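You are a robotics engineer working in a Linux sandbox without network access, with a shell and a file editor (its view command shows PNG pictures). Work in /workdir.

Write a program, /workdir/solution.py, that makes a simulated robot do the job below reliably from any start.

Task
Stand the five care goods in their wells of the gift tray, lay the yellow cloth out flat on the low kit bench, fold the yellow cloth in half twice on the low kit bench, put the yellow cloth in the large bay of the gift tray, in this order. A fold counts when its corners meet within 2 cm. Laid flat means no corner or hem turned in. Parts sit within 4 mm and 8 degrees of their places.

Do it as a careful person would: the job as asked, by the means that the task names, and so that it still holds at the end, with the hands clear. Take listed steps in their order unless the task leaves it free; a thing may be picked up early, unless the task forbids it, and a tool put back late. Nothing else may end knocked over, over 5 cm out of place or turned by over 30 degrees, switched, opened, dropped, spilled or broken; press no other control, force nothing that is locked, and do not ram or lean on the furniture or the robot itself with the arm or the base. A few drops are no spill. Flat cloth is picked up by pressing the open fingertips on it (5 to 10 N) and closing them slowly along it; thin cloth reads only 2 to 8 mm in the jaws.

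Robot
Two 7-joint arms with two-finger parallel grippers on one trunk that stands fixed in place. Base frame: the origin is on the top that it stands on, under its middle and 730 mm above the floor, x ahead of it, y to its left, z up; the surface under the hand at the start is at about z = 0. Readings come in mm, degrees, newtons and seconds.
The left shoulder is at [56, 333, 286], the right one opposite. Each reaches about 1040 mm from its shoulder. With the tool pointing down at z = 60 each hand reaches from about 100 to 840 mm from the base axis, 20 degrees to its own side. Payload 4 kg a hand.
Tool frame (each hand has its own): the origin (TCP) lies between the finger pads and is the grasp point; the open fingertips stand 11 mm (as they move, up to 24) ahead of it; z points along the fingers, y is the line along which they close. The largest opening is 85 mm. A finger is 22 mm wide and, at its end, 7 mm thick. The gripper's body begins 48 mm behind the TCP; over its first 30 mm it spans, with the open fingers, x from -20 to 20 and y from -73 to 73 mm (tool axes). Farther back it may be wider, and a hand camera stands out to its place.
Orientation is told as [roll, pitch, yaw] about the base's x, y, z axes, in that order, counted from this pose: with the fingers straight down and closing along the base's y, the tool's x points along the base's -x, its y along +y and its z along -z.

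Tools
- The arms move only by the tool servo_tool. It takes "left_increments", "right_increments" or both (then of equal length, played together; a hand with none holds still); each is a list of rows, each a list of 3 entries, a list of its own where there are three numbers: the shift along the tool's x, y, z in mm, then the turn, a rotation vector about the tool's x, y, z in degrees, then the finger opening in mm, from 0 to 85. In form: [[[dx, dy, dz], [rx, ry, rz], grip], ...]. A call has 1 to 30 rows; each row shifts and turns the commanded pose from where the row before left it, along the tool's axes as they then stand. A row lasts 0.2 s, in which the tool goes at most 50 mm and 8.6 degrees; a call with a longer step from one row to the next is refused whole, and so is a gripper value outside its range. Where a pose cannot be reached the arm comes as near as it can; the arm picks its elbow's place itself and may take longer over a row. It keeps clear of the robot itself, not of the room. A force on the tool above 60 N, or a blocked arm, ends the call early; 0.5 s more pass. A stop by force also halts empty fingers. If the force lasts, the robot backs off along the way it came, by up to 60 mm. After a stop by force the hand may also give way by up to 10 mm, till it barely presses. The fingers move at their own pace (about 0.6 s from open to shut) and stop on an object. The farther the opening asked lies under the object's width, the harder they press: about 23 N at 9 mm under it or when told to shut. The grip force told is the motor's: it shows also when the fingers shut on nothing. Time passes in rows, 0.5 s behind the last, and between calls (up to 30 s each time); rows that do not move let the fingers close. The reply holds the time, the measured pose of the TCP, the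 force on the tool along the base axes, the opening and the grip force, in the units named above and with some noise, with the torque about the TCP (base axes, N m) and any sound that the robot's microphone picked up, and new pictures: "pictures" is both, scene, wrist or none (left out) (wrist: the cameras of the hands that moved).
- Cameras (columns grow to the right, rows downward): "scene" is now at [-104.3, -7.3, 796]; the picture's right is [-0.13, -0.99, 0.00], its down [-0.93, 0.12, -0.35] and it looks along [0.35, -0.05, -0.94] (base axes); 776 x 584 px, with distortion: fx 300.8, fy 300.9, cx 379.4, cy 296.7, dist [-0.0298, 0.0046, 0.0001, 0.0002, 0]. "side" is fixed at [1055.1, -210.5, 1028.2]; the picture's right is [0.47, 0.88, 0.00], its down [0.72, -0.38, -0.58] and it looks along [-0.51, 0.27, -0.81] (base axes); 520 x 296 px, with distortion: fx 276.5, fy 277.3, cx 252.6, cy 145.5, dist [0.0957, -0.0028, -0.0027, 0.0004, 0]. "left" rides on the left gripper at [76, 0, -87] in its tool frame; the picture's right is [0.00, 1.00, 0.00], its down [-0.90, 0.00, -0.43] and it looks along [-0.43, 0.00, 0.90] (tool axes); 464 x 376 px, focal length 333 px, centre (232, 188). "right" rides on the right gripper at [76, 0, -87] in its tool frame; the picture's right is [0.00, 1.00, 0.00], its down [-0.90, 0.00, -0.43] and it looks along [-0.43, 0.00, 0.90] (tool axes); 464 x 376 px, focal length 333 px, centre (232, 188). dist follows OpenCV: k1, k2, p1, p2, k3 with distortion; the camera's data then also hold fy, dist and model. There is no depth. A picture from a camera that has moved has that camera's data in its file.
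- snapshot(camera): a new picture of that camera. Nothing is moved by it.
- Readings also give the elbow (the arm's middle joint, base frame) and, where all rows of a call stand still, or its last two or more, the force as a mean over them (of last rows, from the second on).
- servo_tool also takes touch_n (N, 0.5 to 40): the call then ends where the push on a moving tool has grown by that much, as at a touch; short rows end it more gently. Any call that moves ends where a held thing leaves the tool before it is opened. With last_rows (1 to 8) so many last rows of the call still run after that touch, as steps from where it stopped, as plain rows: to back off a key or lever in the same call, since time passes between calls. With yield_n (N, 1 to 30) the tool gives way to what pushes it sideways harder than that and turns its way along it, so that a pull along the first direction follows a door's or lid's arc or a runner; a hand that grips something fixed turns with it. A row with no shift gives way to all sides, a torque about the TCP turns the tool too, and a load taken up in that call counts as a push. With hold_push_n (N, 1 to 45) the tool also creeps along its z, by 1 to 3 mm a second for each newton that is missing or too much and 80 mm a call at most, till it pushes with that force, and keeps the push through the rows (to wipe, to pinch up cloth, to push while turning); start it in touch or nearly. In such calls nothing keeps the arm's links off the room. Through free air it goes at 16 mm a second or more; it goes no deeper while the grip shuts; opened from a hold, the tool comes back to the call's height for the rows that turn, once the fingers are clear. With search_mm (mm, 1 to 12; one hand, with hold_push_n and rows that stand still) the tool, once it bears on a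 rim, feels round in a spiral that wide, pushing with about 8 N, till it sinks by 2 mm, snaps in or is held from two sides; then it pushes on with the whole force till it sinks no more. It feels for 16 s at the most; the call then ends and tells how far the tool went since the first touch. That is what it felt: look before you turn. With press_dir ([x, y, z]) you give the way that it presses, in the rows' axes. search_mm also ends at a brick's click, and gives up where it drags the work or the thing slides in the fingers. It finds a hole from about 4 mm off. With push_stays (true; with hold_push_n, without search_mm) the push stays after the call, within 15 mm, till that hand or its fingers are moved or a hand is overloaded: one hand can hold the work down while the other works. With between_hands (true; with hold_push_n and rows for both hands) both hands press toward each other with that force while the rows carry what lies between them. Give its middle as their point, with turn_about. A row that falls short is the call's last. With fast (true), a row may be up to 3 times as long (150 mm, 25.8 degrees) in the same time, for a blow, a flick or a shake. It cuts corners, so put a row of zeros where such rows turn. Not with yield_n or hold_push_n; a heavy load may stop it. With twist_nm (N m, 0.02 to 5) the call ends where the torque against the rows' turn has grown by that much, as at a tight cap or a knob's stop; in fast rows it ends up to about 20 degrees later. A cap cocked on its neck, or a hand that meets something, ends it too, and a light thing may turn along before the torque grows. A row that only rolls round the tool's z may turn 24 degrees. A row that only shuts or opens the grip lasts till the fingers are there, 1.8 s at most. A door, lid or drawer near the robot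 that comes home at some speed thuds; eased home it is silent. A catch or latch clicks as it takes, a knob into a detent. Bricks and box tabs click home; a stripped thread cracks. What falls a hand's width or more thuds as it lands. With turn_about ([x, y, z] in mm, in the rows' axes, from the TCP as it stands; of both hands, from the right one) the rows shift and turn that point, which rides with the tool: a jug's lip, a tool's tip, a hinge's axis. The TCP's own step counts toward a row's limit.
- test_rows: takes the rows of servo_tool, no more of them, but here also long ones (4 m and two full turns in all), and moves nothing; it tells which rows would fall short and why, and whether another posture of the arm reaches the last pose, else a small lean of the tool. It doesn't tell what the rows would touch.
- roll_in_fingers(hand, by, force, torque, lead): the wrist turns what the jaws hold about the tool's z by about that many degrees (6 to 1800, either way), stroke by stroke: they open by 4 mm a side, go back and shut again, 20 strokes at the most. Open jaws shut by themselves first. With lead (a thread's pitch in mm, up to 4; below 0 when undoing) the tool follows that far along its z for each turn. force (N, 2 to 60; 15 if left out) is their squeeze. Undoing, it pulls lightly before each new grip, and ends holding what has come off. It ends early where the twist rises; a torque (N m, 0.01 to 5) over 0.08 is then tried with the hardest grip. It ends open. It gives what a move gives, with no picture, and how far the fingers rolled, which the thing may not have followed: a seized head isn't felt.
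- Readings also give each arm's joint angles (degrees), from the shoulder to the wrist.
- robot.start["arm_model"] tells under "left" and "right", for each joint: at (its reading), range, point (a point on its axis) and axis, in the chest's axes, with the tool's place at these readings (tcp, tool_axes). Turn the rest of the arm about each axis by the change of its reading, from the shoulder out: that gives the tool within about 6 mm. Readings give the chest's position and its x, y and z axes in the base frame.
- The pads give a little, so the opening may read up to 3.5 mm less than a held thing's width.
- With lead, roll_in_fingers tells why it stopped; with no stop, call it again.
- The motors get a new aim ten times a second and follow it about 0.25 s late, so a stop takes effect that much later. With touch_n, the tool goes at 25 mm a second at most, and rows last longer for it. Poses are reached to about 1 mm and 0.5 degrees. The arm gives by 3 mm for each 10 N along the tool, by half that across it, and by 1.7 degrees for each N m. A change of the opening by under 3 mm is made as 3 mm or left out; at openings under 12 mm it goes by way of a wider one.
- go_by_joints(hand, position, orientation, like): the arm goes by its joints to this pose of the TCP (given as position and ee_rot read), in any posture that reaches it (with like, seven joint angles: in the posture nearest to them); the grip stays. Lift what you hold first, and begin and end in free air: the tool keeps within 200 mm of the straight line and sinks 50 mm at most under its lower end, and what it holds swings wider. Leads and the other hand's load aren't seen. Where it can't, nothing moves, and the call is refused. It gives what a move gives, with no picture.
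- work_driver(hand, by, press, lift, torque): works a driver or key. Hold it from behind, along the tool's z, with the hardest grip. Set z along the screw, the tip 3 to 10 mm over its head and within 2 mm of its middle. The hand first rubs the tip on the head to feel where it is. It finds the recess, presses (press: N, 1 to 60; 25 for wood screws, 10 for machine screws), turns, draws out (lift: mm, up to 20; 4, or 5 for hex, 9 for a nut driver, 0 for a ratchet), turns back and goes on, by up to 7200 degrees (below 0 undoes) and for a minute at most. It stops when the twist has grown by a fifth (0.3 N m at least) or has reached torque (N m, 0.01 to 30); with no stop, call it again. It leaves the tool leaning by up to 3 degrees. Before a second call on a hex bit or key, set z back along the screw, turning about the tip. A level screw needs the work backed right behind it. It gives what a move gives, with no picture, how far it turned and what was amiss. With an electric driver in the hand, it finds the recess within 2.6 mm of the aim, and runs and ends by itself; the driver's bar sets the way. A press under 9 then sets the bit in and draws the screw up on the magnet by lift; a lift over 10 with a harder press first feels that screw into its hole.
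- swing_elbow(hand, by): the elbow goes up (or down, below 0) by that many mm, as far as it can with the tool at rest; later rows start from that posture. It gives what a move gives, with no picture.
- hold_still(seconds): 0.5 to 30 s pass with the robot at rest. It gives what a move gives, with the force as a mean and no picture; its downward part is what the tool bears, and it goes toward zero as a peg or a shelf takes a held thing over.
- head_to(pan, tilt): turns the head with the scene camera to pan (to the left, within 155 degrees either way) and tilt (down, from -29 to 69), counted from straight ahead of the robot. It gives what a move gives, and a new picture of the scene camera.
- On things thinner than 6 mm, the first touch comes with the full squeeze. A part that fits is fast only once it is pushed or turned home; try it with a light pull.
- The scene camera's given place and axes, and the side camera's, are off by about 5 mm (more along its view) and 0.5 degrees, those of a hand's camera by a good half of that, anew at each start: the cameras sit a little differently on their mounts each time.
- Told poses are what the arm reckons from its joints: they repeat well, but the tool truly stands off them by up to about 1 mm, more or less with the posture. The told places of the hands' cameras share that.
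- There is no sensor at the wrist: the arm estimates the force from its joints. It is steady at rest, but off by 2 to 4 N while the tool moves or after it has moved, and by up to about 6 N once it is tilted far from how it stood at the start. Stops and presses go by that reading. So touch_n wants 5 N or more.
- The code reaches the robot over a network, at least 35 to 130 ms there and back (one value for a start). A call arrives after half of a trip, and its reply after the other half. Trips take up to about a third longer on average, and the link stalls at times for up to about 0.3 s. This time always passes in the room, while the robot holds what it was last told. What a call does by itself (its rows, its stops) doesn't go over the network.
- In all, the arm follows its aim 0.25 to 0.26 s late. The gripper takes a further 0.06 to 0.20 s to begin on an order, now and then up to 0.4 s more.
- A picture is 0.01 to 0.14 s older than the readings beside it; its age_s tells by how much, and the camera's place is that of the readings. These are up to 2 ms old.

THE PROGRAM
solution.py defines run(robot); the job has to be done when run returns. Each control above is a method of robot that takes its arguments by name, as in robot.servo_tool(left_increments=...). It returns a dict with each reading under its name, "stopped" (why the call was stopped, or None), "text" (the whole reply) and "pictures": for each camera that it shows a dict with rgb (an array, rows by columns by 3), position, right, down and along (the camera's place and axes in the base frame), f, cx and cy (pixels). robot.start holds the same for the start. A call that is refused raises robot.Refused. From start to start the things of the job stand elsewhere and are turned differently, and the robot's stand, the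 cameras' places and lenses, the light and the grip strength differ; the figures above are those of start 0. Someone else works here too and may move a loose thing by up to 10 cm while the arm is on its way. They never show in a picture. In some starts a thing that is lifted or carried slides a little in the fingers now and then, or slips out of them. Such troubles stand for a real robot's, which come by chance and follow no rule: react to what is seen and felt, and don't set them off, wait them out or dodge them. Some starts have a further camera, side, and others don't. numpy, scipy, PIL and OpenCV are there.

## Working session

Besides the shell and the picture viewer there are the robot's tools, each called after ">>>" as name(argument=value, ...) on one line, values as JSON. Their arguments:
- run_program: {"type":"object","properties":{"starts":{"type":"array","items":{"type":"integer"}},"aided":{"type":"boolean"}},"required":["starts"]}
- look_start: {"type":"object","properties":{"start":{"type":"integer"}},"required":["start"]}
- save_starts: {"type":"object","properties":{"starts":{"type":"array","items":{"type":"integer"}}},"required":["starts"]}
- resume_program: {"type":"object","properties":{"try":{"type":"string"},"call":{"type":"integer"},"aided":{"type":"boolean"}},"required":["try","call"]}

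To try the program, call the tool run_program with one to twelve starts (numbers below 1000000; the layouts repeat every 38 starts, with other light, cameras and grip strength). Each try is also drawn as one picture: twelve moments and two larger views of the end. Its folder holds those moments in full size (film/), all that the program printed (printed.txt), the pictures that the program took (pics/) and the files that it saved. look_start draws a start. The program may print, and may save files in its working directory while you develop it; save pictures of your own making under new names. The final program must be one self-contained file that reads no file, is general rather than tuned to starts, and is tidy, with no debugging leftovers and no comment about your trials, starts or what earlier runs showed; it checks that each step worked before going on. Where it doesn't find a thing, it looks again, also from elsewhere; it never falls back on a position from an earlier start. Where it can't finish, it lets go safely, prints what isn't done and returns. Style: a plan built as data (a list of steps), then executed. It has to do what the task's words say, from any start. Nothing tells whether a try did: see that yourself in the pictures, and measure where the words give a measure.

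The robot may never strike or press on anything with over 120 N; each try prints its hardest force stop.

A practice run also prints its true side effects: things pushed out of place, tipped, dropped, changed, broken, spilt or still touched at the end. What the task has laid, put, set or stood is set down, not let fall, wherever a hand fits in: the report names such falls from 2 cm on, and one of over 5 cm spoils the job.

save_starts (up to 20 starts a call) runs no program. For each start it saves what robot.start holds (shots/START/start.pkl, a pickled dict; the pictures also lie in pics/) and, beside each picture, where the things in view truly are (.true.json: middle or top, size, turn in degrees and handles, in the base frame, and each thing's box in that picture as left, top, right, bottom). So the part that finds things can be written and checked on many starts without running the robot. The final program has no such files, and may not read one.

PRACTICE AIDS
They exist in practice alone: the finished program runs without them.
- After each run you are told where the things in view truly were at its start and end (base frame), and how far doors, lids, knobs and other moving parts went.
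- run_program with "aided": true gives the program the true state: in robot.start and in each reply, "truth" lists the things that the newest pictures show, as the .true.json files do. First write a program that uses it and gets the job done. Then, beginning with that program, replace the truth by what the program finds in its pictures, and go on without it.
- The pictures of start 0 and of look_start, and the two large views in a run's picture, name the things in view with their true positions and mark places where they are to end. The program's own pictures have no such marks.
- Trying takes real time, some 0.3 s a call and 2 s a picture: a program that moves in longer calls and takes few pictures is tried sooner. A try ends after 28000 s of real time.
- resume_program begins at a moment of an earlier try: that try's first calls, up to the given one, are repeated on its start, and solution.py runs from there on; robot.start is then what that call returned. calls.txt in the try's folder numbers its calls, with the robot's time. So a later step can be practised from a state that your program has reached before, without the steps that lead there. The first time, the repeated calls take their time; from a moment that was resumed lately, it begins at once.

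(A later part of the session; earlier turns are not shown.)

```bash
cd /workdir/dev; sed -n 1,420p cloth.py
```

```text
# ---------------------------------------------------------------- handling the cloth

# xy is where the fingers meet. If anchored, the finger that lies toward `across` stays where it was set down.
Pinch = namedtuple('Pinch', 'xy across width anchored')
# length is what hangs under the fingers; gap is what the hands are drawn apart to, turning in line with each other.
# grip is how the cloth is taken: 'pinch' for the top layer, 'gather' for two layers, 'nip' for a raised edge.
Hold = namedtuple('Hold', 'pinches forward length gap lean splay grip tilt', defaults=(None, 0, 0, 'pinch', 0))
# Where cloth is laid: its middle, the height there, the headings allowed, how far it is dragged, what it is lifted over.
Spot = namedtuple('Spot', 'centre floor angles drags over lean', defaults=(0, None, (150, 100, 60), 0, 0))
Stance = namedtuple('Stance', 'centre angle gap z lean twist', defaults=(0,))
Plan = namedtuple('Plan', 'carry pinches pick lift lay')
SIGN = {'left': 1, 'right': -1}
SKIM = 4.5


def leaning(toward, angle):
    """The turn that moves the hand's body toward a direction."""
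    return turn(angle * at(left_of(toward), 0))


def hem_pinch(tip, side, width):
    along = tip.sides[side]
    inward = left_of(along) * np.sign(left_of(along) @ tip.sides[1 - side])
    return Pinch(tip.point + (width + 9) * along + 0.3 * width * inward, heading(along), width, True)


def blend(a, b, count):
    return [Stance(*(u + (v - u) * (k + 1) / count for u, v in zip(a, b))) for k in range(count)]


class Carry:
    """One or two hands that hold the cloth, as a pair; a stance's angle is the heading from the right to the left one."""

    def __init__(self, yaws, twists, forward, splay):
        self.hands, self.yaws, self.twists, self.forward, self.splay = list(yaws), yaws, twists, forward, splay

    def pose(self, hand, stance):
        out = SIGN[hand] * way(stance.angle)
        yaw = stance.angle + self.yaws[hand] + (stance.twist - 1) * self.twists[hand]
        R = leaning(way(stance.angle + self.forward), stance.lean) @ leaning(out, self.splay) @ rpy(0, 0, yaw)
        return at(stance.centre + out * stance.gap / 2, stance.z) - tip_length(0) * R[:, 2], R

    def paths(self, stances):
        return {hand: [self.pose(hand, stance) for stance in stances] for hand in self.hands}


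class Handler:
    """Looks at the cloth, draws it along the bench, picks it up and lays it down."""

    def __init__(self, arms, bench):
        self.arms, self.bench = arms, bench
        self.where = bench.heap.p[:2] if bench.heap else None
        bench.heap, self.misses = None, 0
        grid = Chart((400, 0), 120, 0, 10).points.reshape(-1, 3)
        self.centre = grid[(np.minimum(self.room(grid), 250) - 0.4 * np.linalg.norm(grid - [410, 0, 0], axis=1)).argmax(), :2]

    def room(self, points):
        """How far points on the bench lie from its edges, the things on it and the robot's own feet."""
        feet = [np.linalg.norm(points[:, :2] - foot[:2], axis=1) - 110 for foot in (*self.arms.shoulder.values(), np.zeros(2))]
        return np.min([self.bench.top.inset(points), *feet] + [solid.distance(points) for solid in self.bench.solids()], 0)

    def ground(self, xy):
        """The height of what lies under a place."""
        levels = np.arange(0, 100, 1.0)
        filled = np.min([solid.distance(np.array([at(xy, z) for z in levels])) for solid in self.bench.solids()], 0) < 0.5
        return levels[filled].max(initial=0)

    def park(self, hand):
        arms = self.arms
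        p, home = arms.pose(hand)[0], (arms.shoulder[hand] + [280, SIGN[hand] * 240, -60], rpy(0, 0, 180 + 30 * SIGN[hand]))
        if np.linalg.norm(p - home[0]) > 20:
            arms.go({hand: [(at(p, max(p[2], 135)),), (*home, 85)]})
        if np.linalg.norm(arms.pose(hand)[0] - home[0]) > 40:
            log('PARK by joints')
            arms.go_by_joints(hand, *home)
        arms.straighten(hand)

    def glance(self, pan):
        """Where the head camera sees the cloth, or None."""
        self.arms.now = self.arms.robot.head_to(pan=pan, tilt=62)
        self.bench.note_heap([View(self.arms.now['pictures']['scene'])], self.bench.top.p, 720)
        heap, self.bench.heap = self.bench.heap, None
        return heap and heap.p[:2]

    def see(self, distance=420, floor=0):
        """Finds the cloth and takes its outline."""
        self.park('right')
        for pan in (0, 0, 25, -25, 50):
            where = self.glance(pan) if self.where is None else self.where
            if where is None:
                continue
            log('  SEE', where)
            sheet = Sheet(self.bench.look(at(where, floor), distance, 15, (-115, 0, 115)), where, floor)
            keep(self.arms, self.bench, sheet, where)
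            self.where = sheet.middle if sheet.share > 0.04 else None
            if self.where is not None and np.linalg.norm(sheet.middle - where) < (90 if sheet.whole else 30):
                log('SHEET', int(100 * sheet.share), sheet.middle, oc(self.arms))
                return sheet
        return None

    def route(self, carry, pick, angle, hold, spot, drag):
        """The stances that lift the cloth till it hangs, and those that then lay it down by drawing it forward."""
        forward, length = way(angle + carry.forward), hold.length
        start, gap = spot.centre - forward * (length / 2 + drag), hold.gap or pick.gap * (1.005 if hold.grip == 'gather' else 1.015)
        low = pick._replace(z=45 if hold.gap else min(length + 25, 280), lean=pick.lean * (hold.grip != 'nip'))
        profile = ((0, length + 35, 0), (5, length + 10, 0), (0.6 * drag + 15, length - 24, 0.1),
                   (length + drag - 40, 30, 0.8), (length + drag, 6 + 0.25 * hold.lean, 1))
        lay = [Stance(start + s * forward, angle, gap, spot.floor + z, spot.lean + (hold.lean - spot.lean) * share) for s, z, share in profile]
        high = lay[0]._replace(centre=start if spot.over or not gap else spot.centre, gap=gap - 15 * bool(hold.gap), z=length + 35 + spot.over)
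        lift = blend(low, high, 2 + int(abs(angle - pick.angle) / 20) + 2 * bool(spot.over))
        if spot.over:
            lift = [stance._replace(z=min(2 * stance.z - low.z, high.z)) for stance in lift]
        return [low] + lift, lay

    def margin(self, carry, stances, hold, spot):
        """How much room the arms and the laid cloth have on a route; below 0 it can't be taken."""
        arms, paths, worst = self.arms, carry.paths(stances), 30
        for hand, poses in paths.items():
            rolls = np.unwrap([arms.posture(hand, *pose).roll for pose in poses], period=360)
            worst = min(worst, 162 - np.abs(rolls).max(), *(arms.ease(hand, *pose, passing=True) for pose in poses))
            if worst < 0:
                return worst
            worst = min(worst, 20 + clearance(hand_balls(16 if hold.grip == 'nip' else 40, 0), poses, self.bench.solids()).min() * 5)
        if len(paths) == 2:
            worst = min(worst, *(3 * arms.apart(*poses) for poses in zip(paths['left'], paths['right'])))
        end, forward = stances[-1], way(stances[-1].angle + carry.forward)
        cloth = [at(end.centre - back * forward + side * (end.gap / 2 + 30) * way(end.angle), 0)
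                 for back in np.linspace(-20, hold.length + 30, 5) for side in (-1, 0, 1)]
        if spot.floor:
            return min(worst, *(np.linalg.norm(stance.centre - arms.shoulder['left'][:2]) / 2 - 57 for stance in stances))
        return min(worst, self.room(np.array(cloth)).min() / 2 + 3)

    def plan(self, hold, spot):
        """Chooses the hands, how they are turned and which way the cloth is laid: (worth, Plan or None)."""
        best, pair = (0, None), len(hold.pinches) == 2
        orders = [dict(zip(order, hold.pinches)) for order in itertools.permutations(HANDS, len(hold.pinches))]
        for pinches in orders:
            places = np.array([pinches[hand].xy for hand in HANDS if hand in pinches])
            angle = 90 + wrap(heading(places[0] - places[-1]) - 90) if pair else hold.forward
            if pair and abs(angle - 90) > 115:
                continue
            pick = Stance(places.mean(0), angle, np.linalg.norm(places[0] - places[-1]), self.ground(places[0]) + 0.2 * hold.tilt, hold.tilt, 1)
            twists = {h: wrap(p.across - angle - 180 * (h == 'left')) * bool(hold.gap) for h, p in pinches.items()}
            forwards = (90, -90) if hold.forward is None else (math.copysign(90, wrap(hold.forward - angle)) * pair,)
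            ends = (spot.angles or range(0, 181, 15)) if pair else [a + k for a in spot.angles or range(0, 360, 15) for k in (-360, 0, 360) if abs(a + k - angle) < 270]
            for forward, *flips in itertools.product(forwards, *[(90, -90)] * len(pinches)):
                carry = Carry({h: p.across + flip - angle for (h, p), flip in zip(pinches.items(), flips)}, twists, forward, hold.splay)
                if any(self.arms.ease(hand, *carry.pose(hand, pick)) < 0 for hand in pinches):
                    continue
                for end, drag in itertools.product(sorted(ends, key=lambda end: abs(end - angle)), spot.drags):
                    bias = (1 if 'left' in pinches else 0.5) / (1 + abs(end - angle) / 200) * drag
                    if 10 * bias > best[0]:
                        lift, lay = self.route(carry, pick, end, hold, spot, drag)
                        worth = bias * min(self.margin(carry, [pick] + lift + lay, hold, spot), 10)
                        best = (worth, Plan(carry, pinches, pick, lift, lay)) if worth > best[0] else best
        log('  plan', best[0], best[1] and [list(best[1][1]), round(best[1][2].angle), round(best[1][4][0].angle), best[1][0].forward, round(np.linalg.norm(best[1][4][0].centre-best[1][4][-1].centre)-hold.length)])
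        return best

    def touch(self, hands):
        self.arms.go({h: [(at(self.arms.pose(h)[0], 10),)] for h in hands}, step=4, touch_n=6)

    def slide_fingers(self, widths, anchors, force):
        """Slides the pressing fingertips to new openings; an anchor is the side of the finger that keeps its place."""
        rows = {}
        for hand, width in widths.items():
            before = self.arms.grip[hand]
            steps = [before] + [before + (width - before) * share for share in (0, 0.3, 0.6, 1, 1)]
            rows[hand] = [[[0, anchors[hand] * (a - b) / 2, tip_length(a) - tip_length(b)], [0, 0, 0], b] for a, b in zip(steps, steps[1:])]
        self.arms.play(rows, hold_push_n=force)

    def take(self, plan, anchors, hold, top):
        """Takes hold of the cloth, coming down from the height top, and lifts it a little; true if the grip is sound."""
        arms, (carry, pinches, pick) = self.arms, plan[:3]

        def over(hand, z):
            p, R = carry.pose(hand, pick)
            return p - z * R[:, 2] - anchors[hand] * pinches[hand].width / 2 * R[:, 1] * [1, 1, -1], R, pinches[hand].width
        for hand in HANDS:
            if hand not in pinches:
                self.park(hand)
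                continue
            p, R, width = over(hand, top + 65)
            here = arms.pose(hand)[0]
            aside = at(-way(pick.angle) * max(0, 220 - pick.gap), 0) * (hand == 'right' and len(pinches) == 2)
            arms.go({hand: [(at(here, max(here[2], 135)),), (p + aside, R, width), (p,)]})
        for z in (top + 4, top):
            arms.go({h: [over(h, z), (None,)] for h in pinches}, step=25)
        if hold.grip == 'gather':
            loose, closed = pinches
            self.gather(plan, closed)
            arms.go({closed: [carry.pose(closed, pick._replace(z=SKIM + RISE, gap=pick.gap - 2))]}, step=10)
            if WATCH: stage(arms, 'cone', 'wrist', pinches)
            self.gather(plan, loose)
        else:
            self.touch(pinches)
            self.nip(plan) if hold.grip == 'nip' else self.slide_fingers(dict.fromkeys(pinches, 0), anchors, 8)
        if WATCH: stage(arms, 'shut', 'wrist', pinches)
        arms.go(carry.paths([pick._replace(z=pick.z + 45)]), step=15)
        if WATCH: stage(arms, 'z40', 'wrist', pinches)
        thinnest, thickest = {'pinch': (0.5, 85), 'gather': (2.3, 7), 'nip': (2.2, 85)}[hold.grip]
        return self.holding(pinches) and thinnest - 0.3 * self.misses < arms.width(carry.hands[0]) < thickest

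    def gather(self, plan, hand):
        """Pushes two layers up into a tent, then shuts on it without pressing, so that the lower one isn't held back."""
        arms = self.arms
        self.touch([hand])
        self.slide_fingers({hand: 22}, {hand: 0}, 9)
        arms.go({hand: [raised(arms.pose(hand), 6.7)]})
        if WATCH and hand == plan.carry.hands[0]: stage(arms, 'part', 'wrist', plan.pinches)
        arms.go({hand: [plan.carry.pose(hand, plan.pick._replace(z=SKIM))] + [(None, None, w) for w in np.linspace(22, 0, 5)] + [(None,)]})

    def nip(self, plan):
        """Shuts leaning fingers on a raised edge; the lower one skims the bench, the upper one comes straight down."""
        arms, hand = self.arms, plan.carry.hands[0]
        arms.go({hand: [raised(arms.pose(hand), 2.5)]})
        (p, R), width = arms.pose(hand), arms.grip[hand]
        step = R[:, 1] * [1, 1, -1] * np.sign(R[2, 1])
        arms.go({hand: [(p + step * (width - max(w, 4)) / 2 - UP, R, w) for w in np.linspace(width, 0, 7)] + [(None,)]})

    def holding(self, hands):
        return all(self.arms.width(hand) > 0.5 for hand in hands)

    def let_go(self, plan, anchors, pressing, lifted=True):
        """Opens the fingers, either smoothing the pinched ridge out or just over the cloth, and draws the hands back."""
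        arms, hands = self.arms, plan.carry.hands
        if pressing:
            self.touch(hands)
            self.slide_fingers({h: plan.pinches[h].width + 4 + 10 * (not lifted) for h in hands}, anchors, 6)
        else:
            arms.go({h: [(None,) if lifted else raised(plan.carry.pose(h, plan.pick), 4), (None, None, 26), (None,)] for h in hands}, step=15)
        end = plan.lay[-1] if lifted else plan.pick
        arms.go({h: [backed(arms.pose(h), 20), (at(arms.pose(h)[0], 100), plan.carry.pose(h, end._replace(lean=end.lean / 3))[1])] for h in hands}, step=25)
        if len(hands) == 2:
            (p, _), (q, _) = map(arms.pose, HANDS)
            arms.go({'right': [(q + unit(q - p) * max(0, 230 - np.linalg.norm(q - p)),)]})

    def shake(self, hand):
        """Flicks the hanging cloth so that its folds drop open."""
        p = self.arms.pose(hand)[0]
        side = at(left_of(unit((p - self.arms.shoulder[hand])[:2])), 0)
        self.arms.go({hand: [(p - 145 * UP,), (p,)] * 5 + [(None,)] * 3}, step=148, fast=True)
        self.arms.go({hand: [(p + k * 70 * side - 20 * UP,) for k in (1, -1) * 4] + [(p,)] + [(None,)] * 8}, step=148, fast=True)

    def relay(self, hold, spot, plan, top=14):
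        """Picks the cloth up, lets it hang and lays it down; true if it stayed in the fingers."""
        arms, (carry, pinches, pick, lift, lay) = self.arms, plan
        anchors = {h: p.anchored * np.sign(carry.pose(h, pick)[1][:2, 1] @ way(p.across)) for h, p in pinches.items()}
        log(' HOLD', 1, [np.round(p.xy).tolist() for p in hold.pinches]); log('  plan', list(pinches), round(pick.angle), round(lay[0].angle), carry.forward)
        if not self.take(plan, anchors, hold, top):
            show(arms, '  MISSED', pinches)
            self.misses += 1
            self.let_go(plan, anchors, hold.grip != 'nip', False)
            return False
        self.misses = 0
        arms.go(carry.paths(lift), step=25)
        if hold.gap and self.holding(pinches):
            arms.go(carry.paths([lift[-1]._replace(gap=hold.gap)]), step=2.5, touch_n=7)
            lay = [stance._replace(gap=np.linalg.norm(arms.pose('left')[0] - arms.pose('right')[0])) for stance in lay]
        if spot.over and not spot.floor:
            self.shake(carry.hands[0])
        show(arms, '  up', pinches)
        if WATCH: stage(arms, 'up', 'wrist', pinches)
        for _ in range(3):
            if not arms.go(carry.paths(lay[:1] * 3 + lay[1:]), step=25):
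                break
        show(arms, '  laid', pinches)
        if WATCH: stage(arms, 'laid', 'wrist', pinches)
        held = self.holding(pinches)
        self.let_go(plan, anchors, not hold.lean and not spot.floor)
        self.where = spot.centre
        return held

    def tow_path(self, sheet, xy):
        """A curve along which a point of the cloth draws the rest after it to the free middle of the bench."""
        t = np.linspace(0, 1, 13)[:, None, None]
        vias = Chart((xy + self.centre) / 2, 320, 0, 40).points[..., :2].reshape(-1, 2)
        ends = self.centre + 165 * circle(18)
        paths = (1 - t) ** 2 * xy + 2 * t * (1 - t) * np.repeat(vias, len(ends), 0) + t ** 2 * np.tile(ends, (len(vias), 1))
        trail = [np.tile(sheet.middle, (paths.shape[1], 1))]
        for points in paths[1:]:
            lag = np.linalg.norm(points - trail[-1], axis=1, keepdims=True)
            trail.append(points + (trail[-1] - points) * np.minimum(1, max(150, np.linalg.norm(xy - sheet.middle)) / lag))
        lead = paths - trail
        lags, angles = np.linalg.norm(lead, axis=-1), np.degrees(np.unwrap(np.arctan2(lead[..., 1], lead[..., 0]), axis=0))
        hand, cloth = (self.room(np.pad(np.reshape(p, (-1, 2)), ((0, 0), (0, 1)))).reshape(lags.shape) for p in (paths, trail))
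        length = np.linalg.norm(np.diff(paths, axis=0), axis=-1).sum(0)
        worth = (np.minimum(cloth, 190).mean(0) - 0.7 * np.linalg.norm(trail[-1] - self.centre, axis=1) - 0.15 * np.abs(length - 620)
                 - 400 * np.maximum(0.85 - lags.min(0) / lags[0], 0) - 5 * np.maximum(70 - hand[2:].min(0), 0))
        for k in np.argsort(-worth)[:400:4]:
            yield paths[:, k], angles[:, k]

    def tow(self, tip, paths):
        """Presses on a corner and draws it along the first of the paths that an arm can follow."""
        arms, outward = self.arms, heading(-sum(tip.sides))
        for (points, angles), hand, flip in itertools.product(paths, HANDS, (0, 180)):
            yaws = outward + flip + angles - angles[0] + np.linspace(0, 1, len(angles)) * wrap(angles[0] - outward)
            poses = [(at(xy, 25), rpy(0, 0, yaw)) for xy, yaw in zip(points, yaws)]
            if (min(arms.ease(hand, *pose) for pose in poses) > 1 and clearance(hand_balls(22, 22), poses, self.bench.solids()).min() > 0
                    and np.abs(np.diff([arms.posture(hand, *pose).roll for pose in poses])).max() < 180):
                break
        else:
            return False
        log(' HOLD', 1, np.round(points[::3]).tolist()); log('  plan tow', hand, angles[[0, -1]])
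        self.park(HANDS[hand == 'left'])
        here = arms.pose(hand)[0]
        arms.go({hand: [(at(here, max(here[2], 135)),), (at(points[0], 110), poses[0][1], 22), (at(points[0], 42),), (None,)]})
        self.touch([hand])
        arms.go({hand: [(at(p, arms.pose(hand)[0][2]), R) for p, R in poses[:1] + poses]}, step=16, angle=6, hold_push_n=7)
        show(arms, '  towed', [hand])
        arms.go({hand: [raised(arms.pose(hand), 15), raised(arms.pose(hand), 90)]}, step=25)
        self.where = points[-1] - 150 * way(angles[-1])
        return True

    def wipe(self, corners, middle, by, floor=0, inset=18):
        """Brushes one or two corners outward, presses on them and draws them on a little; false if they are out of reach."""
        arms, options = self.arms, []

        def stroke(hand, corner, flip):
            out, away = unit(corner - middle), corner - arms.shoulder[hand][:2]
            R = leaning(unit(away), np.interp(np.linalg.norm(away), (150, 290), (28, 0))) @ rpy(0, 0, heading(out) + flip)
            return [(at(corner + s * out, floor + SKIM + 0.1 * lean_of(R)) - tip_length(0) * R[:, 2], R) for s in (-50, -inset, by - inset)]
        for hands, *flips in itertools.product(itertools.permutations(HANDS, len(corners)), *[range(0, 360, 90)] * len(corners)):
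            strokes = dict(zip(hands, map(stroke, hands, corners, flips)))
            room = min(clearance(hand_balls(0, 0), poses, self.bench.solids()).min() for poses in strokes.values())
            apart = arms.apart(*(strokes[h][0] for h in HANDS)) / 2 if len(hands) == 2 else 99
            options.append((min(*(arms.ease(h, *pose) for h in hands for pose in strokes[h]), apart, 10 * room), strokes))
        ease, strokes = max(options, key=lambda option: option[0])
        log(' HOLD', 1, np.round(corners).tolist()); log('  plan wipe', ease)
        if ease < 1:
            return False
        for hand in sorted(HANDS, key=strokes.__contains__):
            if hand not in strokes:
                self.park(hand)
                continue
            here, (p, R) = arms.pose(hand)[0], strokes[hand][0]
            arms.go({hand: [(at(here, max(here[2], 135)),), (at(p, 135), R, 0), (p + 22 * UP,)]})
        arms.go({h: poses[:2] for h, poses in strokes.items()}, step=12)
        self.touch(strokes)
        arms.go({h: [(None,), (arms.pose(h)[0] + poses[2][0] - poses[1][0],)] for h, poses in strokes.items()}, step=3 if by < 25 else 8, hold_push_n=7)
        arms.go({h: [raised(arms.pose(h), 15), raised(arms.pose(h), 110)] for h in strokes}, step=25)
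        self.where = middle
        return True


def second_fold(loose, crease):
    """The hold across the middle of the halved cloth; the hands stand back to back, as near as they can."""
    line = unit(crease - loose)
    pinches = tuple(Pinch(p, heading(line) + 90, GATHER, False) for p in (loose + 14 * line, crease - 6 * line))
    return Hold(pinches, None, SIDE / 2 - 14, lean=25, splay=3, grip='gather')


def middles_of(corners):
    return (corners + np.roll(corners, 1, 0)) / 2


class Folder(Handler):
    """Lays the cloth flat, folds it and puts it in the tray."""

    def __init__(self, arms, bench):
        super().__init__(arms, bench)
        self.sheet = self.short = self.crease = self.spine = self.handed = None
        self.setbacks, self.chance = -1, np.random.default_rng(1)

    def lift_and_lay(self, hold, top, over=0):
        """Hangs the cloth from a hold and lays it in the middle of the bench; false if no arm can."""
        spot = Spot(self.centre, drags=(60,), over=over)
        plan = self.plan(hold, spot)[1]
        if plan:
            self.relay(hold, spot, plan, top)
        return bool(plan)

    def hang(self, a, b, width):
        """Hangs the cloth from the hem between two corners."""
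        pinches = hem_pinch(a, 0, width), hem_pinch(b, 1, width)
        return self.lift_and_lay(Hold(pinches, heading(-left_of(b.point - a.point)), SIDE - 25, SIDE - 2 * width - 7), 22)

    def drape(self, a, b, width):
        """Hangs the cloth from two places far apart, so that what is tucked in drops out."""
        pinches = tuple(Pinch(p, heading(b - a) + 90, width, False) for p in (a, b))
        return self.lift_and_lay(Hold(pinches, None, SIDE - 45, splay=np.interp(np.linalg.norm(a - b), (140, 240), (12, 0))), 40)

    def shake_out(self, xy):
        """Lifts the cloth by one place till it hangs free and shakes it."""
        away = xy - self.arms.shoulder['left'][:2]
        hold = Hold((Pinch(xy, heading(away) + 90, 44, False),), heading(away), 1.1 * SIDE, tilt=np.interp(np.linalg.norm(away), (150, 310), (25, 0)))
        return self.lift_and_lay(hold, 45, 60)

    def draw_out(self, sheet, tip):
        return self.tow(tip, self.tow_path(sheet, tip.point + 27 * unit(sum(tip.sides))))

    def smooth(self, sheet, corner):
        return self.wipe([corner], sheet.middle, 40, inset=18 + 8 * (sheet.blunt(corner) > 16))

    def square(self, sheet, allowed):
        """Pulls the shorter diagonal of a skewed cloth out; false if it needs none or can't be reached."""
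        a, b = min(sheet.corners[::2], sheet.corners[1::2], key=lambda ends: np.linalg.norm(ends[0] - ends[1]))
        lack = math.sqrt(2) * SIDE - np.linalg.norm(a - b)
        log('  lack', lack)
        self.short = unit(b - a) if self.short is None else self.short
        return lack > allowed and self.wipe([a, b], (a + b) / 2, lack / 2 + 2, inset=INSET)

    def moves(self, sheet, stalled):
        """What may open the cloth further: (merit, place, action)."""
        corners = sorted((tip for tip in sheet.tips if tip.worth > 0.12), key=lambda tip: tip.index)
        width = (44, 38 if sheet.share < 0.6 else 50, 48)[stalled % 3]
        for a, b in itertools.permutations(corners, 2):
            chord = b.point - a.point
            between = [tip for tip in corners if 0 < (tip.index - a.index) % len(sheet.ring) < (b.index - a.index) % len(sheet.ring)]
            beyond = np.mean((sheet.chart.points[sheet.mask > 0][:, :2] - a.point) @ left_of(chord) < 0)
            if 160 < np.linalg.norm(chord) < SIDE + 12:
                chance = a.worth * b.worth * np.prod([1 - tip.worth for tip in between]) * np.interp(beyond, (0.1, 0.45), (1, 0.1))
                log('   pair', a.point, b.point, round(100 * beyond), round(100 * chance))
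                yield 2 * chance * (0.6 if sheet.share < 0.6 else 1) ** stalled, (a.point + b.point) / 2, functools.partial(self.hang, a, b, width)
        inner = [tip.point + 30 * unit(sum(tip.sides)) for tip in sheet.tips]
        for a, b in itertools.combinations(inner, 2):
            if np.linalg.norm(a - b) > 135:
                merit = (0.12 + 0.3 * (stalled > 0) if sheet.share < 0.58 else 0.02) * (0.5 + np.linalg.norm(a - b) / 500)
                yield merit, (a + b) / 2, functools.partial(self.drape, a, b, width)
```

```bash
cd /workdir/dev; sed -n 420,640p cloth.py; cat sheet.py; cat xs.py x7.py x4.py starts.py mk.sh
```

```text
                yield merit, (a + b) / 2, functools.partial(self.drape, a, b, width)
        for tip in sheet.tips:
            yield 0.02 + 0.6 * tip.worth * (sheet.share < 0.81) * 0.2 ** stalled, tip.point, functools.partial(self.draw_out, sheet, tip)
        for corner in sheet.corners if sheet.share > 0.895 and stalled % 4 < 3 else ():
            yield 2 + (sheet.flaw(corner) + sheet.blunt(corner)) / 10, corner, functools.partial(self.smooth, sheet, corner)
        for xy in [sheet.middle] + [(p + sheet.middle) / 2 for p in inner]:
            yield 0.001 + (sheet.share < 0.58 and stalled % 4 == 3), xy, functools.partial(self.shake_out, xy)

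    def lay_flat(self):
        self.setbacks += 1
        best, stalled, stretches, tried = self.sheet.share if self.sheet else 0, 0, 0, []
        self.short = None
        for _ in range(ROUNDS):
            sheet = self.sheet = self.see()
            if not sheet:
                return False
            best, stalled = (sheet.share, 0) if sheet.share > best + 0.02 else (max(sheet.share, best - 0.03), stalled + 1)
            flaw, misfit = max(map(sheet.flaw, sheet.corners)), sheet.misfit(SIDE - 8, SIDE - 8)
            log(' misfit', np.array(misfit), np.array(list(map(sheet.flaw, sheet.corners))), stalled)
            if sheet.share > 0.89 and max(misfit) < 16 + stalled and flaw < 15 + 2 * stalled:
                if self.square(sheet, 9 + 6 * stretches):
                    stretches += 1
                    continue
                if flaw < 11 + 1.5 * stalled and misfit[1] < 6.5 + stalled and self.first_fold(sheet):
                    return True
                if not self.first_fold(sheet):
                    stalled = 3
            moves = [(merit * 0.3 ** sum(np.linalg.norm(place - old) < 25 for old in tried[-3:]) * self.chance.uniform(1, 1 + 0.5 * (stalled > 1)), place, action)
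                     for merit, place, action in self.moves(sheet, stalled)]
            for merit, place, action in sorted(moves, key=lambda move: -move[0]):
                log('  try', action.func.__name__, round(100 * merit))
                if action():
                    tried.append(place)
                    self.short = self.short if action.func == self.smooth else None
                    break
        return False

    def fold_angles(self):
        """The headings of the first crease that let both hands make the second one."""
        ends = {a: SIDE / 4 * way(a + 90) for a in range(0, 181, 15)}
        worths = {a: self.plan(second_fold(self.centre - end, self.centre + end), Spot(self.centre))[0] for a, end in ends.items()}
        return [a for a in worths if worths[a] >= 0.8 * max(worths.values())]

    def first_fold(self, sheet):
        """The hold, spot and plan for folding the flat cloth, or None."""
        middles, options = middles_of(sheet.corners), []
        for a, b in (middles[::2], middles[1::2]):
            line = unit(b - a)
            hold = Hold(tuple(Pinch(p, heading(line) + 90, 40, False) for p in (a + 14 * line, b - 14 * line)), None, SIDE / 2 - 10, lean=25)
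            spot = Spot(self.centre, angles=self.fold_angles)
            worth, plan = self.plan(hold, spot)
            suits = plan and self.short @ way(plan.pick.angle) * (self.short @ way(plan.pick.angle + plan.carry.forward)) < 0
            options.append((worth * (4 if suits else 1), plan, hold, spot))
        _, plan, hold, spot = max(options, key=lambda option: option[0])
        return plan and (hold, spot, plan)

    def folded(self, length, floor=0):
        """Looks at the cloth; true if its layers lie on each other as a rectangle of this length and half its side."""
        self.sheet = self.see(200 + length / 2, floor)
        if self.sheet: log(' misfit', np.array(self.sheet.misfit(length, SIDE / 2)), np.array(list(map(self.sheet.flaw, self.sheet.corners))))
        slack = self.setbacks + 2 * (length == SIDE)
        return bool(self.sheet) and all(np.less(self.sheet.misfit(length, SIDE / 2), np.array([6.5, 8.5, 7.5]) + slack))

    def fold_once(self):
        hold, spot, plan = self.first_fold(self.sheet)
        self.crease = way(plan.lay[0].angle + plan.carry.forward)
        self.relay(hold, spot, plan)
        return self.folded(SIDE)

    def fold_again(self):
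        for _ in range(3):
            middles = middles_of(self.sheet.corners)
            loose, crease = (middles[pick(middles @ self.crease)] for pick in (np.argmin, np.argmax))
            hold, spot = second_fold(loose, crease), Spot(self.centre)
            plan = self.plan(hold, spot)[1]
            if not plan:
                break
            self.spine = way(plan.lay[0].angle + plan.carry.forward)
            self.handed = np.sign((loose - crease) @ left_of(way(plan.pick.angle + plan.carry.forward)))
            if self.relay(hold, spot, plan, 24):
                return self.folded(SIDE / 2)
            if not self.folded(SIDE):
                break
            log('STEP fold_again retry'); log('STEP fold_once True')
        return False

    def pack(self):
        """Takes the packet by the middle of its raised spine and draws it over the rim into the bay."""
        for _ in range(3):
            p, R = self.bench.tray
            corners = Sheet(self.sheet.views, self.sheet.middle, 11).corners
            middles = middles_of(corners)
            k = (middles @ self.spine).argmax()
            inward = left_of(unit(corners[k] - corners[k - 1]))
            inset, width = V3
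            hold = Hold((Pinch(middles[k] + inset * inward, heading(inward), width, True),), heading(-inward), SIDE / 2 - 12, lean=25, grip='nip', tilt=12)
            spot = Spot((p + R @ [-6, 35, 0])[:2], Tray.FLOOR, [heading(R[:, 0])], (62,), 80, 38)
            plan = self.plan(hold, spot)[1]
            if not plan:
                break
            if self.relay(hold, spot, plan, 10):
                self.spine = R[:2, 0]
                return self.in_bay()
            if not self.folded(SIDE / 2):
                break
        return False

    def in_bay(self):
        """Pats the packet's loose corner down and checks that it lies folded within the bay."""
        neat = self.folded(SIDE / 2, Tray.FLOOR)
        if self.sheet and self.sheet.share < 0.28:
            corners = self.sheet.corners
            loose = corners[(corners @ (self.handed * left_of(self.spine) - self.spine)).argmax()]
            if self.wipe([loose], self.sheet.middle, 0, Tray.FLOOR + 3, 14):
                neat = self.folded(SIDE / 2, Tray.FLOOR)
        if not neat:
            return False
        p, R = self.bench.tray
        return np.abs((self.sheet.corners - p[:2]) @ R[:2, :2] - [0, 35]).max() < 102


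# ---------------------------------------------------------------- seeing the cloth

SIDE = 295.0
Tip = namedtuple('Tip', 'index point sides worth')


def left_of(v):
    return np.array([-v[1], v[0]])


def fit_line(points):
    """A point on the line through these points, its direction (first to last) and their spread about it."""
    middle = points.mean(0)
    _, spread, axes = np.linalg.svd(points - middle, full_matrices=False)
    return middle, axes[0] * math.copysign(1, axes[0] @ (points[-1] - points[0])), spread[1] / math.sqrt(len(points))


def meeting(a, b):
    return a[0] + a[1] * ((b[0] - a[0]) @ left_of(b[1])) / (a[1] @ left_of(b[1]) + 1e-9)


def relief(views, chart, levels):
    """For each point of the chart, the height at which the grain in the pictures agrees best."""
    grains, scores = [], []
    for view in views:
        grain = np.log(view.rgb[..., :2].sum(-1) + 8)
        grain = cv2.GaussianBlur(grain, (0, 0), 0.8) - cv2.GaussianBlur(grain, (0, 0), 3)
        grains.append(grain / np.sqrt(cv2.GaussianBlur(grain * grain, (0, 0), 3) + 0.004 ** 2) * view.clear)
    for z in levels:
        laid = []
        for view, grain in zip(views, grains):
            lens = np.column_stack([np.diag([*view.focal, 0])[:, :2], [*view.centre, 1]])
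            plane = np.column_stack([[0, chart.step, 0], [chart.step, 0, 0], at(chart.origin, z) - view.eye])
            laid.append(cv2.warpPerspective(grain, lens @ view.axes @ plane, chart.points.shape[:2], flags=cv2.INTER_LINEAR | cv2.WARP_INVERSE_MAP))
        own = sum(grain * grain for grain in laid)
        scores.append(cv2.GaussianBlur(sum(laid) ** 2 - own, (0, 0), 3.5) / (cv2.GaussianBlur(own, (0, 0), 3.5) + 0.05))
    scores = np.array(scores)
    best = scores[1:-1].argmax(0) + 1
    a, b, c = (np.take_along_axis(scores, (best + k)[None], 0)[0] for k in (-1, 0, 1))
    return np.interp(best + np.clip(0.5 * (a - c) / np.minimum(a - 2 * b + c, -1e-6), -1, 1), np.arange(len(levels)), levels)


def cloth_in(view):
    """The chance of cloth at each pixel, with the pale sheen on its ridges filled in."""
    chance = view.colour('cloth')
    disc = cv2.getStructuringElement(cv2.MORPH_ELLIPSE, (11, 11))
    closed = cv2.morphologyEx(((chance > 0.4) | (view.clear == 0)).astype(np.uint8), cv2.MORPH_CLOSE, disc)
    pale = (view.tint[..., 2] > 0.1) & (view.tint[..., 1] < 0.17)
    patches = cv2.findContours((closed | pale) * view.clear, cv2.RETR_EXTERNAL, cv2.CHAIN_APPROX_NONE)[0]
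    return np.maximum(chance, cv2.erode(cv2.fillPoly(0 * closed, patches, 1), np.ones((5, 5))))


class Sheet:
    """The cloth as it lies: the outline that all the pictures agree on, anticlockwise, and the tips on it."""
    STEP = 2.0

    def __init__(self, views, middle, floor=0):
        self.views, self.floor, self.chart = views, floor, Chart(middle, 300, floor + 2, 1.25)
        yellow, shown = 1.0, False
        for view in views:
            uv = view.project(self.chart.points)
            yellow = np.minimum(yellow, np.where(view.shows(uv), sample(cloth_in(view), uv), 1))
            shown |= view.shows(uv)
        mask = cv2.morphologyEx(((yellow > 0.4) & shown).astype(np.uint8), cv2.MORPH_CLOSE, np.ones((3, 3)))
        patch = largest_patch(mask)
        self.share = 0 if patch is None else cv2.contourArea(patch) * self.chart.step ** 2 / SIDE ** 2
        if self.share < 0.04:
            return
        self.mask = cv2.fillPoly(0 * mask, [patch], 1)
        self.middle = self.chart.points[self.mask > 0].mean(0)[:2]
        self.whole = bool(shown[cv2.dilate(self.mask, np.ones((9, 9))) > 0].all())
        ring = self.chart.place(patch)
        ring = ring[::-1] if cv2.contourArea(ring.astype(np.float32), True) < 0 else ring
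        ring = sum(np.roll(ring, k, 0) for k in (-1, 0, 1)) / 3
        along = np.concatenate([[0], np.cumsum(np.linalg.norm(np.diff(ring, axis=0), axis=1))])
        self.ring = np.column_stack([np.interp(np.arange(0, along[-1], self.STEP), along, c) for c in ring.T])
        self.tips = sorted(self.find_tips(), key=lambda tip: -tip.worth)

    def stretch(self, index, start, end):
        """The outline from start to end millimetres on from one of its points."""
        steps = np.arange(0, abs(end - start) + 1, self.STEP) * math.copysign(1, end - start) + start
        return self.ring[(index + np.rint(steps / self.STEP).astype(int)) % len(self.ring)]

    def height(self):
        """The height of each point of the chart over what the cloth lies on."""
        height = relief(self.views, self.chart, self.floor + np.arange(-6, 52, 1.5))
        beside = cv2.dilate(self.mask, np.ones((31, 31))) > cv2.dilate(self.mask, np.ones((13, 13)))
        return height - np.clip(np.median(height[beside]), self.floor - 3, self.floor + 3)

    def near(self, xy, radius):
        """The part of the chart that is cloth and lies within radius of a point."""
        return (np.linalg.norm(self.chart.points[..., :2] - xy, axis=-1) < radius) & (self.mask > 0)

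    def find_tips(self):
        ahead, behind = (np.roll(self.ring, k, 0) - self.ring for k in (-8, 8))
        turned = np.degrees(np.arctan2(behind[:, 1] * ahead[:, 0] - behind[:, 0] * ahead[:, 1], (ahead * behind).sum(1))) % 360
        for index in np.flatnonzero((turned < 140) & (turned <= np.min([np.roll(turned, k) for k in range(-7, 8)], 0))):
            lines = [fit_line(self.stretch(index, sign * 5, sign * 38)) for sign in (1, -1)]
            point = meeting(*lines)
            blunt = np.linalg.norm(self.stretch(index, -10, 10) - point, axis=1).min()
            point = point if blunt < 8 else self.ring[index]
            skew, rough = abs(angle_between(lines[0][1], lines[1][1]) - 88), max(lines[0][2], lines[1][2])
            low, high = np.median(self.height[self.near(point, 22)]), np.percentile(self.height[self.near(point, 45)], 75)
            doubt = 0.07 * skew + 0.7 * rough + 0.25 * max(low, 2) + 0.1 * max(high, 2) - 4.6
            log('   tip', point, round(skew), rough, low, high, round(100 / (1 + math.exp(doubt))))
            yield Tip(index, point, [line[1] for line in lines], 1 / (1 + math.exp(doubt)))

    def corners(self):
        """The corners, anticlockwise, of the four straight lines that fit the outline best."""
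        box = cv2.boxPoints(cv2.minAreaRect(self.ring.astype(np.float32))).astype(float)
        box = box[::-1] if cv2.contourArea(box.astype(np.float32), True) < 0 else box
        for _ in range(3):
            sides = [(a, unit(b - a), np.linalg.norm(b - a)) for a, b in zip(box, np.roll(box, -1, 0))]
            nearest = np.argmin([np.abs((self.ring - a) @ left_of(along)) for a, along, _ in sides], 0)
            lines = []
            for k, (a, along, length) in enumerate(sides):
                points = self.ring[(nearest == k) & (np.abs((self.ring - a) @ along - length / 2) < 0.42 * length)]
                lines.append(fit_line(points) if len(points) > 5 else (a, along))
            box = np.array([meeting(lines[k - 1], lines[k]) for k in range(4)])
        return box

    def flaw(self, corner):
        """How high the cloth stands near a corner."""
        near = self.near(corner, 60) & (cv2.erode(self.mask, np.ones((5, 5))) > 0)
        return np.percentile(self.height[near], 90) if near.any() else 99

    def blunt(self, corner):
        """How far the outline falls short of a corner."""
        return np.linalg.norm(self.ring - corner, axis=1).min()

    def misfit(self, length, width):
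        """How far the outline is from a rectangle of this size, in millimetres."""
        sides = np.linalg.norm(self.corners - np.roll(self.corners, -1, 0), axis=1)
        sizes = min(np.abs(sides - np.tile(size, 2)).max() for size in ((length, width), (width, length)))
        missing = max(map(self.blunt, self.corners))
        quad = self.corners.astype(np.float32)
        astray = max(abs(cv2.pointPolygonTest(quad, tuple(point), True)) for point in self.ring[::3])
        return sizes, missing, astray

class Stub:
    heap=None
    class top:
        inset=staticmethod(lambda p: np.full(np.shape(p)[:-1],999.))
    def __init__(s,arms): s.arms=arms; s.mount=np.zeros(6)
    def solids(s): return [Solid(np.array([322,371,13.]),rpy(0,0,45)@DOWN,(210,286,26))]
    look=Bench.look; view=Bench.view
def resumed(robot):
    arms=Arms(robot); f=Folder(arms,Stub(arms)); f.centre=np.array([390.,-50]); 
    for h in HANDS: arms.grip[h]=min(85,arms.width(h))
    return arms,f
def stage(arms,tag,pics='scene',hands=HANDS):
    arms.play({h:[[[0,0,0],[0,0,0],arms.grip[h]]] for h in hands},pictures=pics)
    C=np.array(truth(arms)['own_corners']); 
    log('>',tag,str(C.astype(int).tolist()).replace(' ',''),truth(arms)['lies_open'],[arms.width(h) for h in hands]); return C
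def dist(C,a,b): return round(float(np.linalg.norm(C[a]-C[b])))
def spread(C): return np.sort(np.linalg.norm(C[:,None]-C,axis=-1),axis=1).max(0).round()[[1,3]].tolist()
def ccw(C):
    C=C[:,:2]; m=C.mean(0); return C[np.argsort([heading(c-m) for c in C])]
def stretch(f,a,b,by=15,force=7):
    arms=f.arms; line=unit(a-b); best=None
    for order in ((a,b),(b,a)):
        for fl in itertools.product((0,90,180,270),repeat=2):
            poses={h:(at(p+30*unit((a+b)/2-p),40),rpy(0,0,heading(line)+k)) for h,p,k in zip(HANDS,order,fl)}
            w=min(min(arms.ease(h,*poses[h]) for h in HANDS),arms.apart(*poses.values()))
            if not best or w>best[0]: best=w,poses
    poses=best[1]
    for h in HANDS:
        here=arms.pose(h)[0]; arms.go({h:[(at(here,max(here[2],135)),),(at(poses[h][0],110),poses[h][1],22),(poses[h][0],)]})
    f.touch(HANDS)
    arms.go({h:[(None,),(arms.pose(h)[0]+at(by*unit(poses[h][0][:2]-(a+b)/2),0),)] for h in HANDS},step=3,hold_push_n=force)
    show(arms,'stretched')
    arms.go({h:[raised(arms.pose(h),15),raised(arms.pose(h),110)] for h in HANDS},step=25)
ROUNDS=14; WATCH=False
RISE=15; GATHER=46; V3=(17,30); WIPE=0; INSET=18
def run(robot):
    global V3,WATCH,RISE,GATHER,WIPE,INSET
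    arms=Arms(robot); k=[13,15,16,18,19,21,23,24,26,28,29,31].index(which(arms))
    GATHER=[46,44][k//2%2]; V3=[(17,30),(19,32)][k//6]; WIPE,INSET=[(0,18),(0,26)][k%2]; log('V',(GATHER,RISE,INSET),V3)
    bench=Bench(arms); bench.survey(); f=Folder(arms,bench); out=[]
    steps=(f.lay_flat,f.fold_once,f.fold_again,f.pack); i=0; forced=[1,2,2,3][k%4]
    while i<4 and f.setbacks<3 and arms.now['clock']<900:
        WATCH=i>1; step=steps[i]
        ok=step(); log('STEP',step.__name__,ok,arms.now['clock'],_traced.n)
        t=truth(arms)
        if t:
            C=np.array(t['own_corners']); D=np.sort(np.linalg.norm(C[:,None]-C,axis=-1),axis=1)
            out.append(f"{'LABP'[i]}{round(D[:,1 if i==1 else 3].max()) if i else int(arms.now['clock'])}{'' if ok else '!'}")
        if not ok and i==0: break
        i=i+1 if ok and not (i==forced and f.setbacks==0) else 0
    print(*out)
def run(robot):
    arms=Arms(robot); bench=Bench(arms)
    ok=bench.survey() and Packer(arms,bench).fill_wells()
    print(ok); log('DONE',ok,arms.now['clock'])

STARTS={(648, 372): 0, (692, 358): 1, (676, 375): 2, (650, 428): 3, (648, 393): 4, (671, 348): 5, (636, 311): 6, (640, 371): 7, (688, 380): 8, (674, 349): 9, (671, 370): 10, (626, 427): 11, (653, 378): 12, (627, 419): 13, (623, 375): 14, (614, 405): 15, (676, 390): 16, (634, 384): 17, (571, 375): 18, (615, 465): 19, (610, 325): 20, (663, 376): 21, (647, 413): 22, (673, 385): 23, (656, 394): 24, (647, 441): 25, (642, 397): 26, (635, 387): 27, (587, 429): 28, (633, 369): 29, (667, 394): 30, (642, 335): 31, (650, 436): 32, (654, 421): 33, (619, 377): 34, (638, 370): 35, (676, 370): 36, (644, 404): 37}
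def which(arms):
    c=np.array(truth(arms)['centre'][:2]); return STARTS[min(STARTS,key=lambda k:np.linalg.norm(c-k))]
#!/bin/bash
cd /workdir/dev; cat base.py dbg.py vis.py find.py goods.py sheet.py cloth.py "$@" > ../solution.py; python3 -m py_compile ../solution.py
```

```bash
cd /workdir/dev; cat t30.py t41.py t28.py; python3 t41.py 2>&1 | tail -45; cat mock.py t37.py
```

```text
# flat-state geometry vs fold-1 error, in the frame of fold 1
import sys,re,ast,glob,numpy as np
from sv import way,heading,unit
def C(l): return np.array(ast.literal_eval(re.search(r'\[\[.*?\]\]',l.replace(' ','')).group(0)),float)
f=lambda a:'/'.join(str(int(round(x))) for x in a)
for run in [r for n in sys.argv[1:] for r in sorted(glob.glob(f'/workdir/runs/{n}_start*'))]:
    T=open(run+'/log.txt').read()
    for m in re.finditer(r'STEP lay_flat True',T):
        c0=C([l for l in T[:m.start()].split('\n') if l.startswith('SHEET')][-1].split('(')[1])
        A,_,B=T[m.end():].partition('STEP fold_once')
        try:
            pick,ang,fw=map(float,re.findall(r"  plan \['.*\] (\S+) (\S+) (\S+)",A)[0]); H=C(re.findall(r'HOLD 1 (.*)',A)[0]); c1=C([l for l in A.split('\n') if l.startswith('SHEET')][-1].split('(')[1])
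        except Exception: continue
        u=unit(H[0]-H[1]); u*=np.sign(u@way(pick)); v=u@[[0,1],[-1,0]]*np.sign(fw); a,b=(c0[:,:2]-H.mean(0))@u,(c0[:,:2]-H.mean(0))@v
        o=sorted(range(4),key=lambda k:(a[k]<0,b[k]<0))  # left front, left back, right front, right back
        a1,b1=c1[o,:2]@way(ang),c1[o,:2]@way(ang+fw)
        print(run.split('/')[-1][1:].replace('_start','.').ljust(6),f(o),'flat along',f(np.abs(a[o])-147.5).ljust(12),'across',f(np.abs(b[o])-147.5).ljust(12),'| top-bottom out L,R',f([a1[1]-a1[0],a1[2]-a1[3]]).ljust(7),'pred',f([a[o][1]-a[o][0],a[o][2]-a[o][3]]).ljust(7),'long',f([b1[0]-b1[1],b1[2]-b1[3]]).ljust(6),'hems b,t',f([a1[0]-a1[2],a1[1]-a1[3]]),'z',f(c1[o,2]),'turn',int(ang-pick))
# fold-2 pinch: offsets of each layer's mid row from the pinch line, recess of the lower hem, and the outcome
import sys,re,ast,glob,numpy as np
from sv import way,heading
def C(l): return np.array(ast.literal_eval(re.search(r'\[\[.*?\]\]',l.replace(' ','')).group(0)),float)
def sp(c,n=3): return int(round(np.linalg.norm(c[:,None,:n]-c[:,:n],axis=-1).max()))
rows=[]
for run in [r for n in sys.argv[1:] for r in sorted(glob.glob(f'/workdir/runs/{n}_start*'))]:
    T=open(run+'/log.txt').read(); V=(re.findall(r'^V \((.*?)\)',T,re.M) or [''])[0].replace(' ','')
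    for m in re.finditer(r'STEP fold_once True',T):
        c1=C([l for l in T[:m.start()].split('\n') if l.startswith('SHEET')][-1].split('(')[1])
        A=T[m.end():].partition('STEP ')[0]
        try:
            hands,pick,ang,fw=re.findall(r"  plan (\[.*\]) (\S+) (\S+) (\S+)",A)[0]; pick,ang,fw=map(float,(pick,ang,fw)); H=C(re.findall(r'HOLD 1 (.*)',A)[0])
            S={l.split()[1]:l for l in A.split('\n') if l.startswith('>')}; c2=C([l for l in A.split('\n') if l.startswith('SHEET')][-1].split('(')[1]); S['part']
        except Exception: continue
        v=(H[0]-H[1])/np.linalg.norm(H[0]-H[1]); u=np.array([-v[1],v[0]]); fr=(c1[:,:2]-H[0])@u; b=(c1[:,:2]-H[0])@v
        o=sorted(range(4),key=lambda k:(fr[k]<0,(-1 if fr[k]>0 else 1)*c1[k,2]))
        top,low=[o[0],o[3]],[o[1],o[2]]
        if sum(k%2 for k in low)!=1: print(run,"order?",c1.tolist()); continue
        ear=np.sign(fr[[k for k in low if k%2][0]])
        w=ast.literal_eval(S['z40'][S['z40'].rindex('['):])[0]
        rows.append((sp(c2)>22,f"{run.split('/')[-1][1:].replace('_start','.'):6}{V[-14:]:15} {hands[2]} {pick:4.0f} f1 {' '.join(re.findall(r'  plan (?:\[.*\]) (\S+) (\S+) (\S+)',T[:m.start()])[-1]):15} low{''.join(map(str,sorted(low)))} d {ear*(fr[low].mean()-fr[top].mean()):5.1f} w{w} ={sp(c2)}"))
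for r in sorted(rows,key=lambda r:r[0]): print(r[1])
# fold-2 / transfer summary from logs, in the frame of the fold
import sys,re,ast,glob,numpy as np
from sv import way,heading
def C(l): return np.array(ast.literal_eval(re.search(r'\[\[.*?\]\]',l.replace(' ','')).group(0)),float)
def sp(c,n=3): return int(round(np.linalg.norm(c[:,None,:n]-c[:,:n],axis=-1).max()))
f=lambda a:'/'.join(str(int(round(x))) for x in a)
for run in [r for n in sys.argv[2:] for r in sorted(glob.glob(f'/workdir/runs/{n}_start*'))]:
    T=open(run+'/log.txt').read(); V=(re.findall(r'^V (.*)',T,re.M) or [''])[0].replace(' ','').replace("'",'')
    for m in re.finditer(r'STEP fold_once True',T):
        c1=C([l for l in T[:m.start()].split('\n') if l.startswith('SHEET')][-1].split('(')[1])
        A,_,B=T[m.end():].partition('STEP fold_again'); B=B.split('STEP')[0]
        try:
            pick,ang,fw=map(float,re.findall(r"  plan \[.*\] (\S+) (\S+) (\S+)",A)[0]); H=C(re.findall(r'HOLD 1 (.*)',A)[0])
            s={l.split()[1]:l for l in A.split('\n') if l.startswith('>')}; c2=C([l for l in A.split('\n') if l.startswith('SHEET')][-1].split('(')[1])
        except Exception: continue
        out=np.sign((H[0]-H[1])@way(pick)); fr=(c1[:,:2]-H.mean(0))@way(pick+fw)
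        o=sorted(range(4),key=lambda k:(fr[k]<0,(-1 if fr[k]>0 else 1)*c1[k,2]))  # bottom to top after the fold
        u,v=-way(ang+fw),out*way(ang); a=c2[o,:2]@u; b=c2[o,:2]@v; l1=np.abs(fr[o]); b1=(c1[o,:2]-H.mean(0))@way(pick)*out
        if '2' in sys.argv[1]: print(run.split('/')[-1][1:].replace('_start','.'),V.split(')')[0][1:],'f1 len',f(l1-147),'lat',f(b1-b1.max()),'w',s['up'].split(']] ')[1][4:].replace(' ','') if 'up' in s else '','hang',f(C(s['up'])[o,2].min()-C(s['up'])[o,2]) if 'up' in s else '','end len',f(a-a.max()),'lat',f(b-b.max()),'=',sp(c2))
        if '3' in sys.argv[1] and '> shut' in B:
            print(run.split('/')[-1][1:].replace('_start','.'),V.split(')')[1][1:],sp(c2),*[f"{l.split()[1]} {sp(C(l))}({sp(C(l),2)})"+(l.split()[-1] if l.split()[1] in('shut','up') else '') for l in B.split('\n') if l.startswith('>')])
import os; os.makedirs('/tmp/mock',exist_ok=True)
from sv import *
import sv,time
from truth import load
class Rb:
    class Refused(Exception): pass
    def __init__(s,d): s.start=d; s.now=dict(d); s.now['stopped']=None; s.now['pictures']={}
    def servo_tool(s,touch_n=None,**k):
        n=s.now=dict(s.now)
        for h in HANDS:
            rows=k.get(h+'_increments')
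            if not rows: continue
            p,R=np.array(n[h+'_position'],float),rpy(*n[h+'_ee_rot']); n['clock']+=.2*len(rows)/(1+('left_increments' in k and 'right_increments' in k))
            for d,r,g in rows:
                assert np.linalg.norm(d)<=(150 if k.get('fast') else 50) and np.linalg.norm(r)<=8.6 and 0<=g<=85,(d,r,g)
                p=p+R@d; R=R@turn(r); p[2]=max(p[2],24)
            n[h+'_position']=p.tolist(); n[h+'_ee_rot']=Rotation.from_matrix(R@DOWN).as_euler('xyz',degrees=True).tolist(); n[h+'_gripper_width']=max(g,3)
            j=list(n[h+'_joint angles']); j[6]=s.arms.posture(h,p,R).roll*SIGN[h]; n[h+'_joint angles']=j
        return n
def setup(s):
    d,T=load(s); rb=Rb(d); arms=rb.arms=Arms(rb); b=Bench(arms); v=View(d['pictures']['scene']); b.top=find_bench(v)
    c=np.array([322,371.]) if s not in (6,18,20,31,34) else np.array([286,336.]); b.tray=at(c,0),turn([0,0,45]); b.note_heap([v],c,520)
    for k in GOODS: b.goods[k]=b.well(k)
    os.chdir('/tmp/mock'); return Folder(arms,b)
def loud(*a):
    if not a[0].startswith(('   tip','   aim','   touch','   shut')): print(*[np.round(x,1) if isinstance(x,(float,np.ndarray)) else x for x in a])
class Fake:
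    def __init__(s,c,a,l,w): s.corners=np.array([c+way(a)*x*w/2+way(a+90)*y*l/2 for x,y in ((1,1),(-1,1),(-1,-1),(1,-1))]); s.middle=c
    def misfit(s,*a): return 0,0,0
    def flaw(s,c): return 0
from mock import *
sv.stage=lambda *a:np.zeros((4,3)); sv.show=lambda *a:0
sv.log=lambda *a: a[0].startswith('  try') and print(a[1],a[2],end='; ')
sv.ROUNDS=5
for run,i in (('028_start0',4),('028_start0',5),('028_start0',6),('023_start35',3),('023_start35',8),('023_start35',19),('023_start2',0)):
    F=setup(0); sh=mk(sheets(run)[i]); F.see=lambda *a:sh; F.sheet=sh if '028' in run else None
    t=time.time(); print(run,i,round(sh.share,2),end=': '); print(F.lay_flat(),round(time.time()-t))
```

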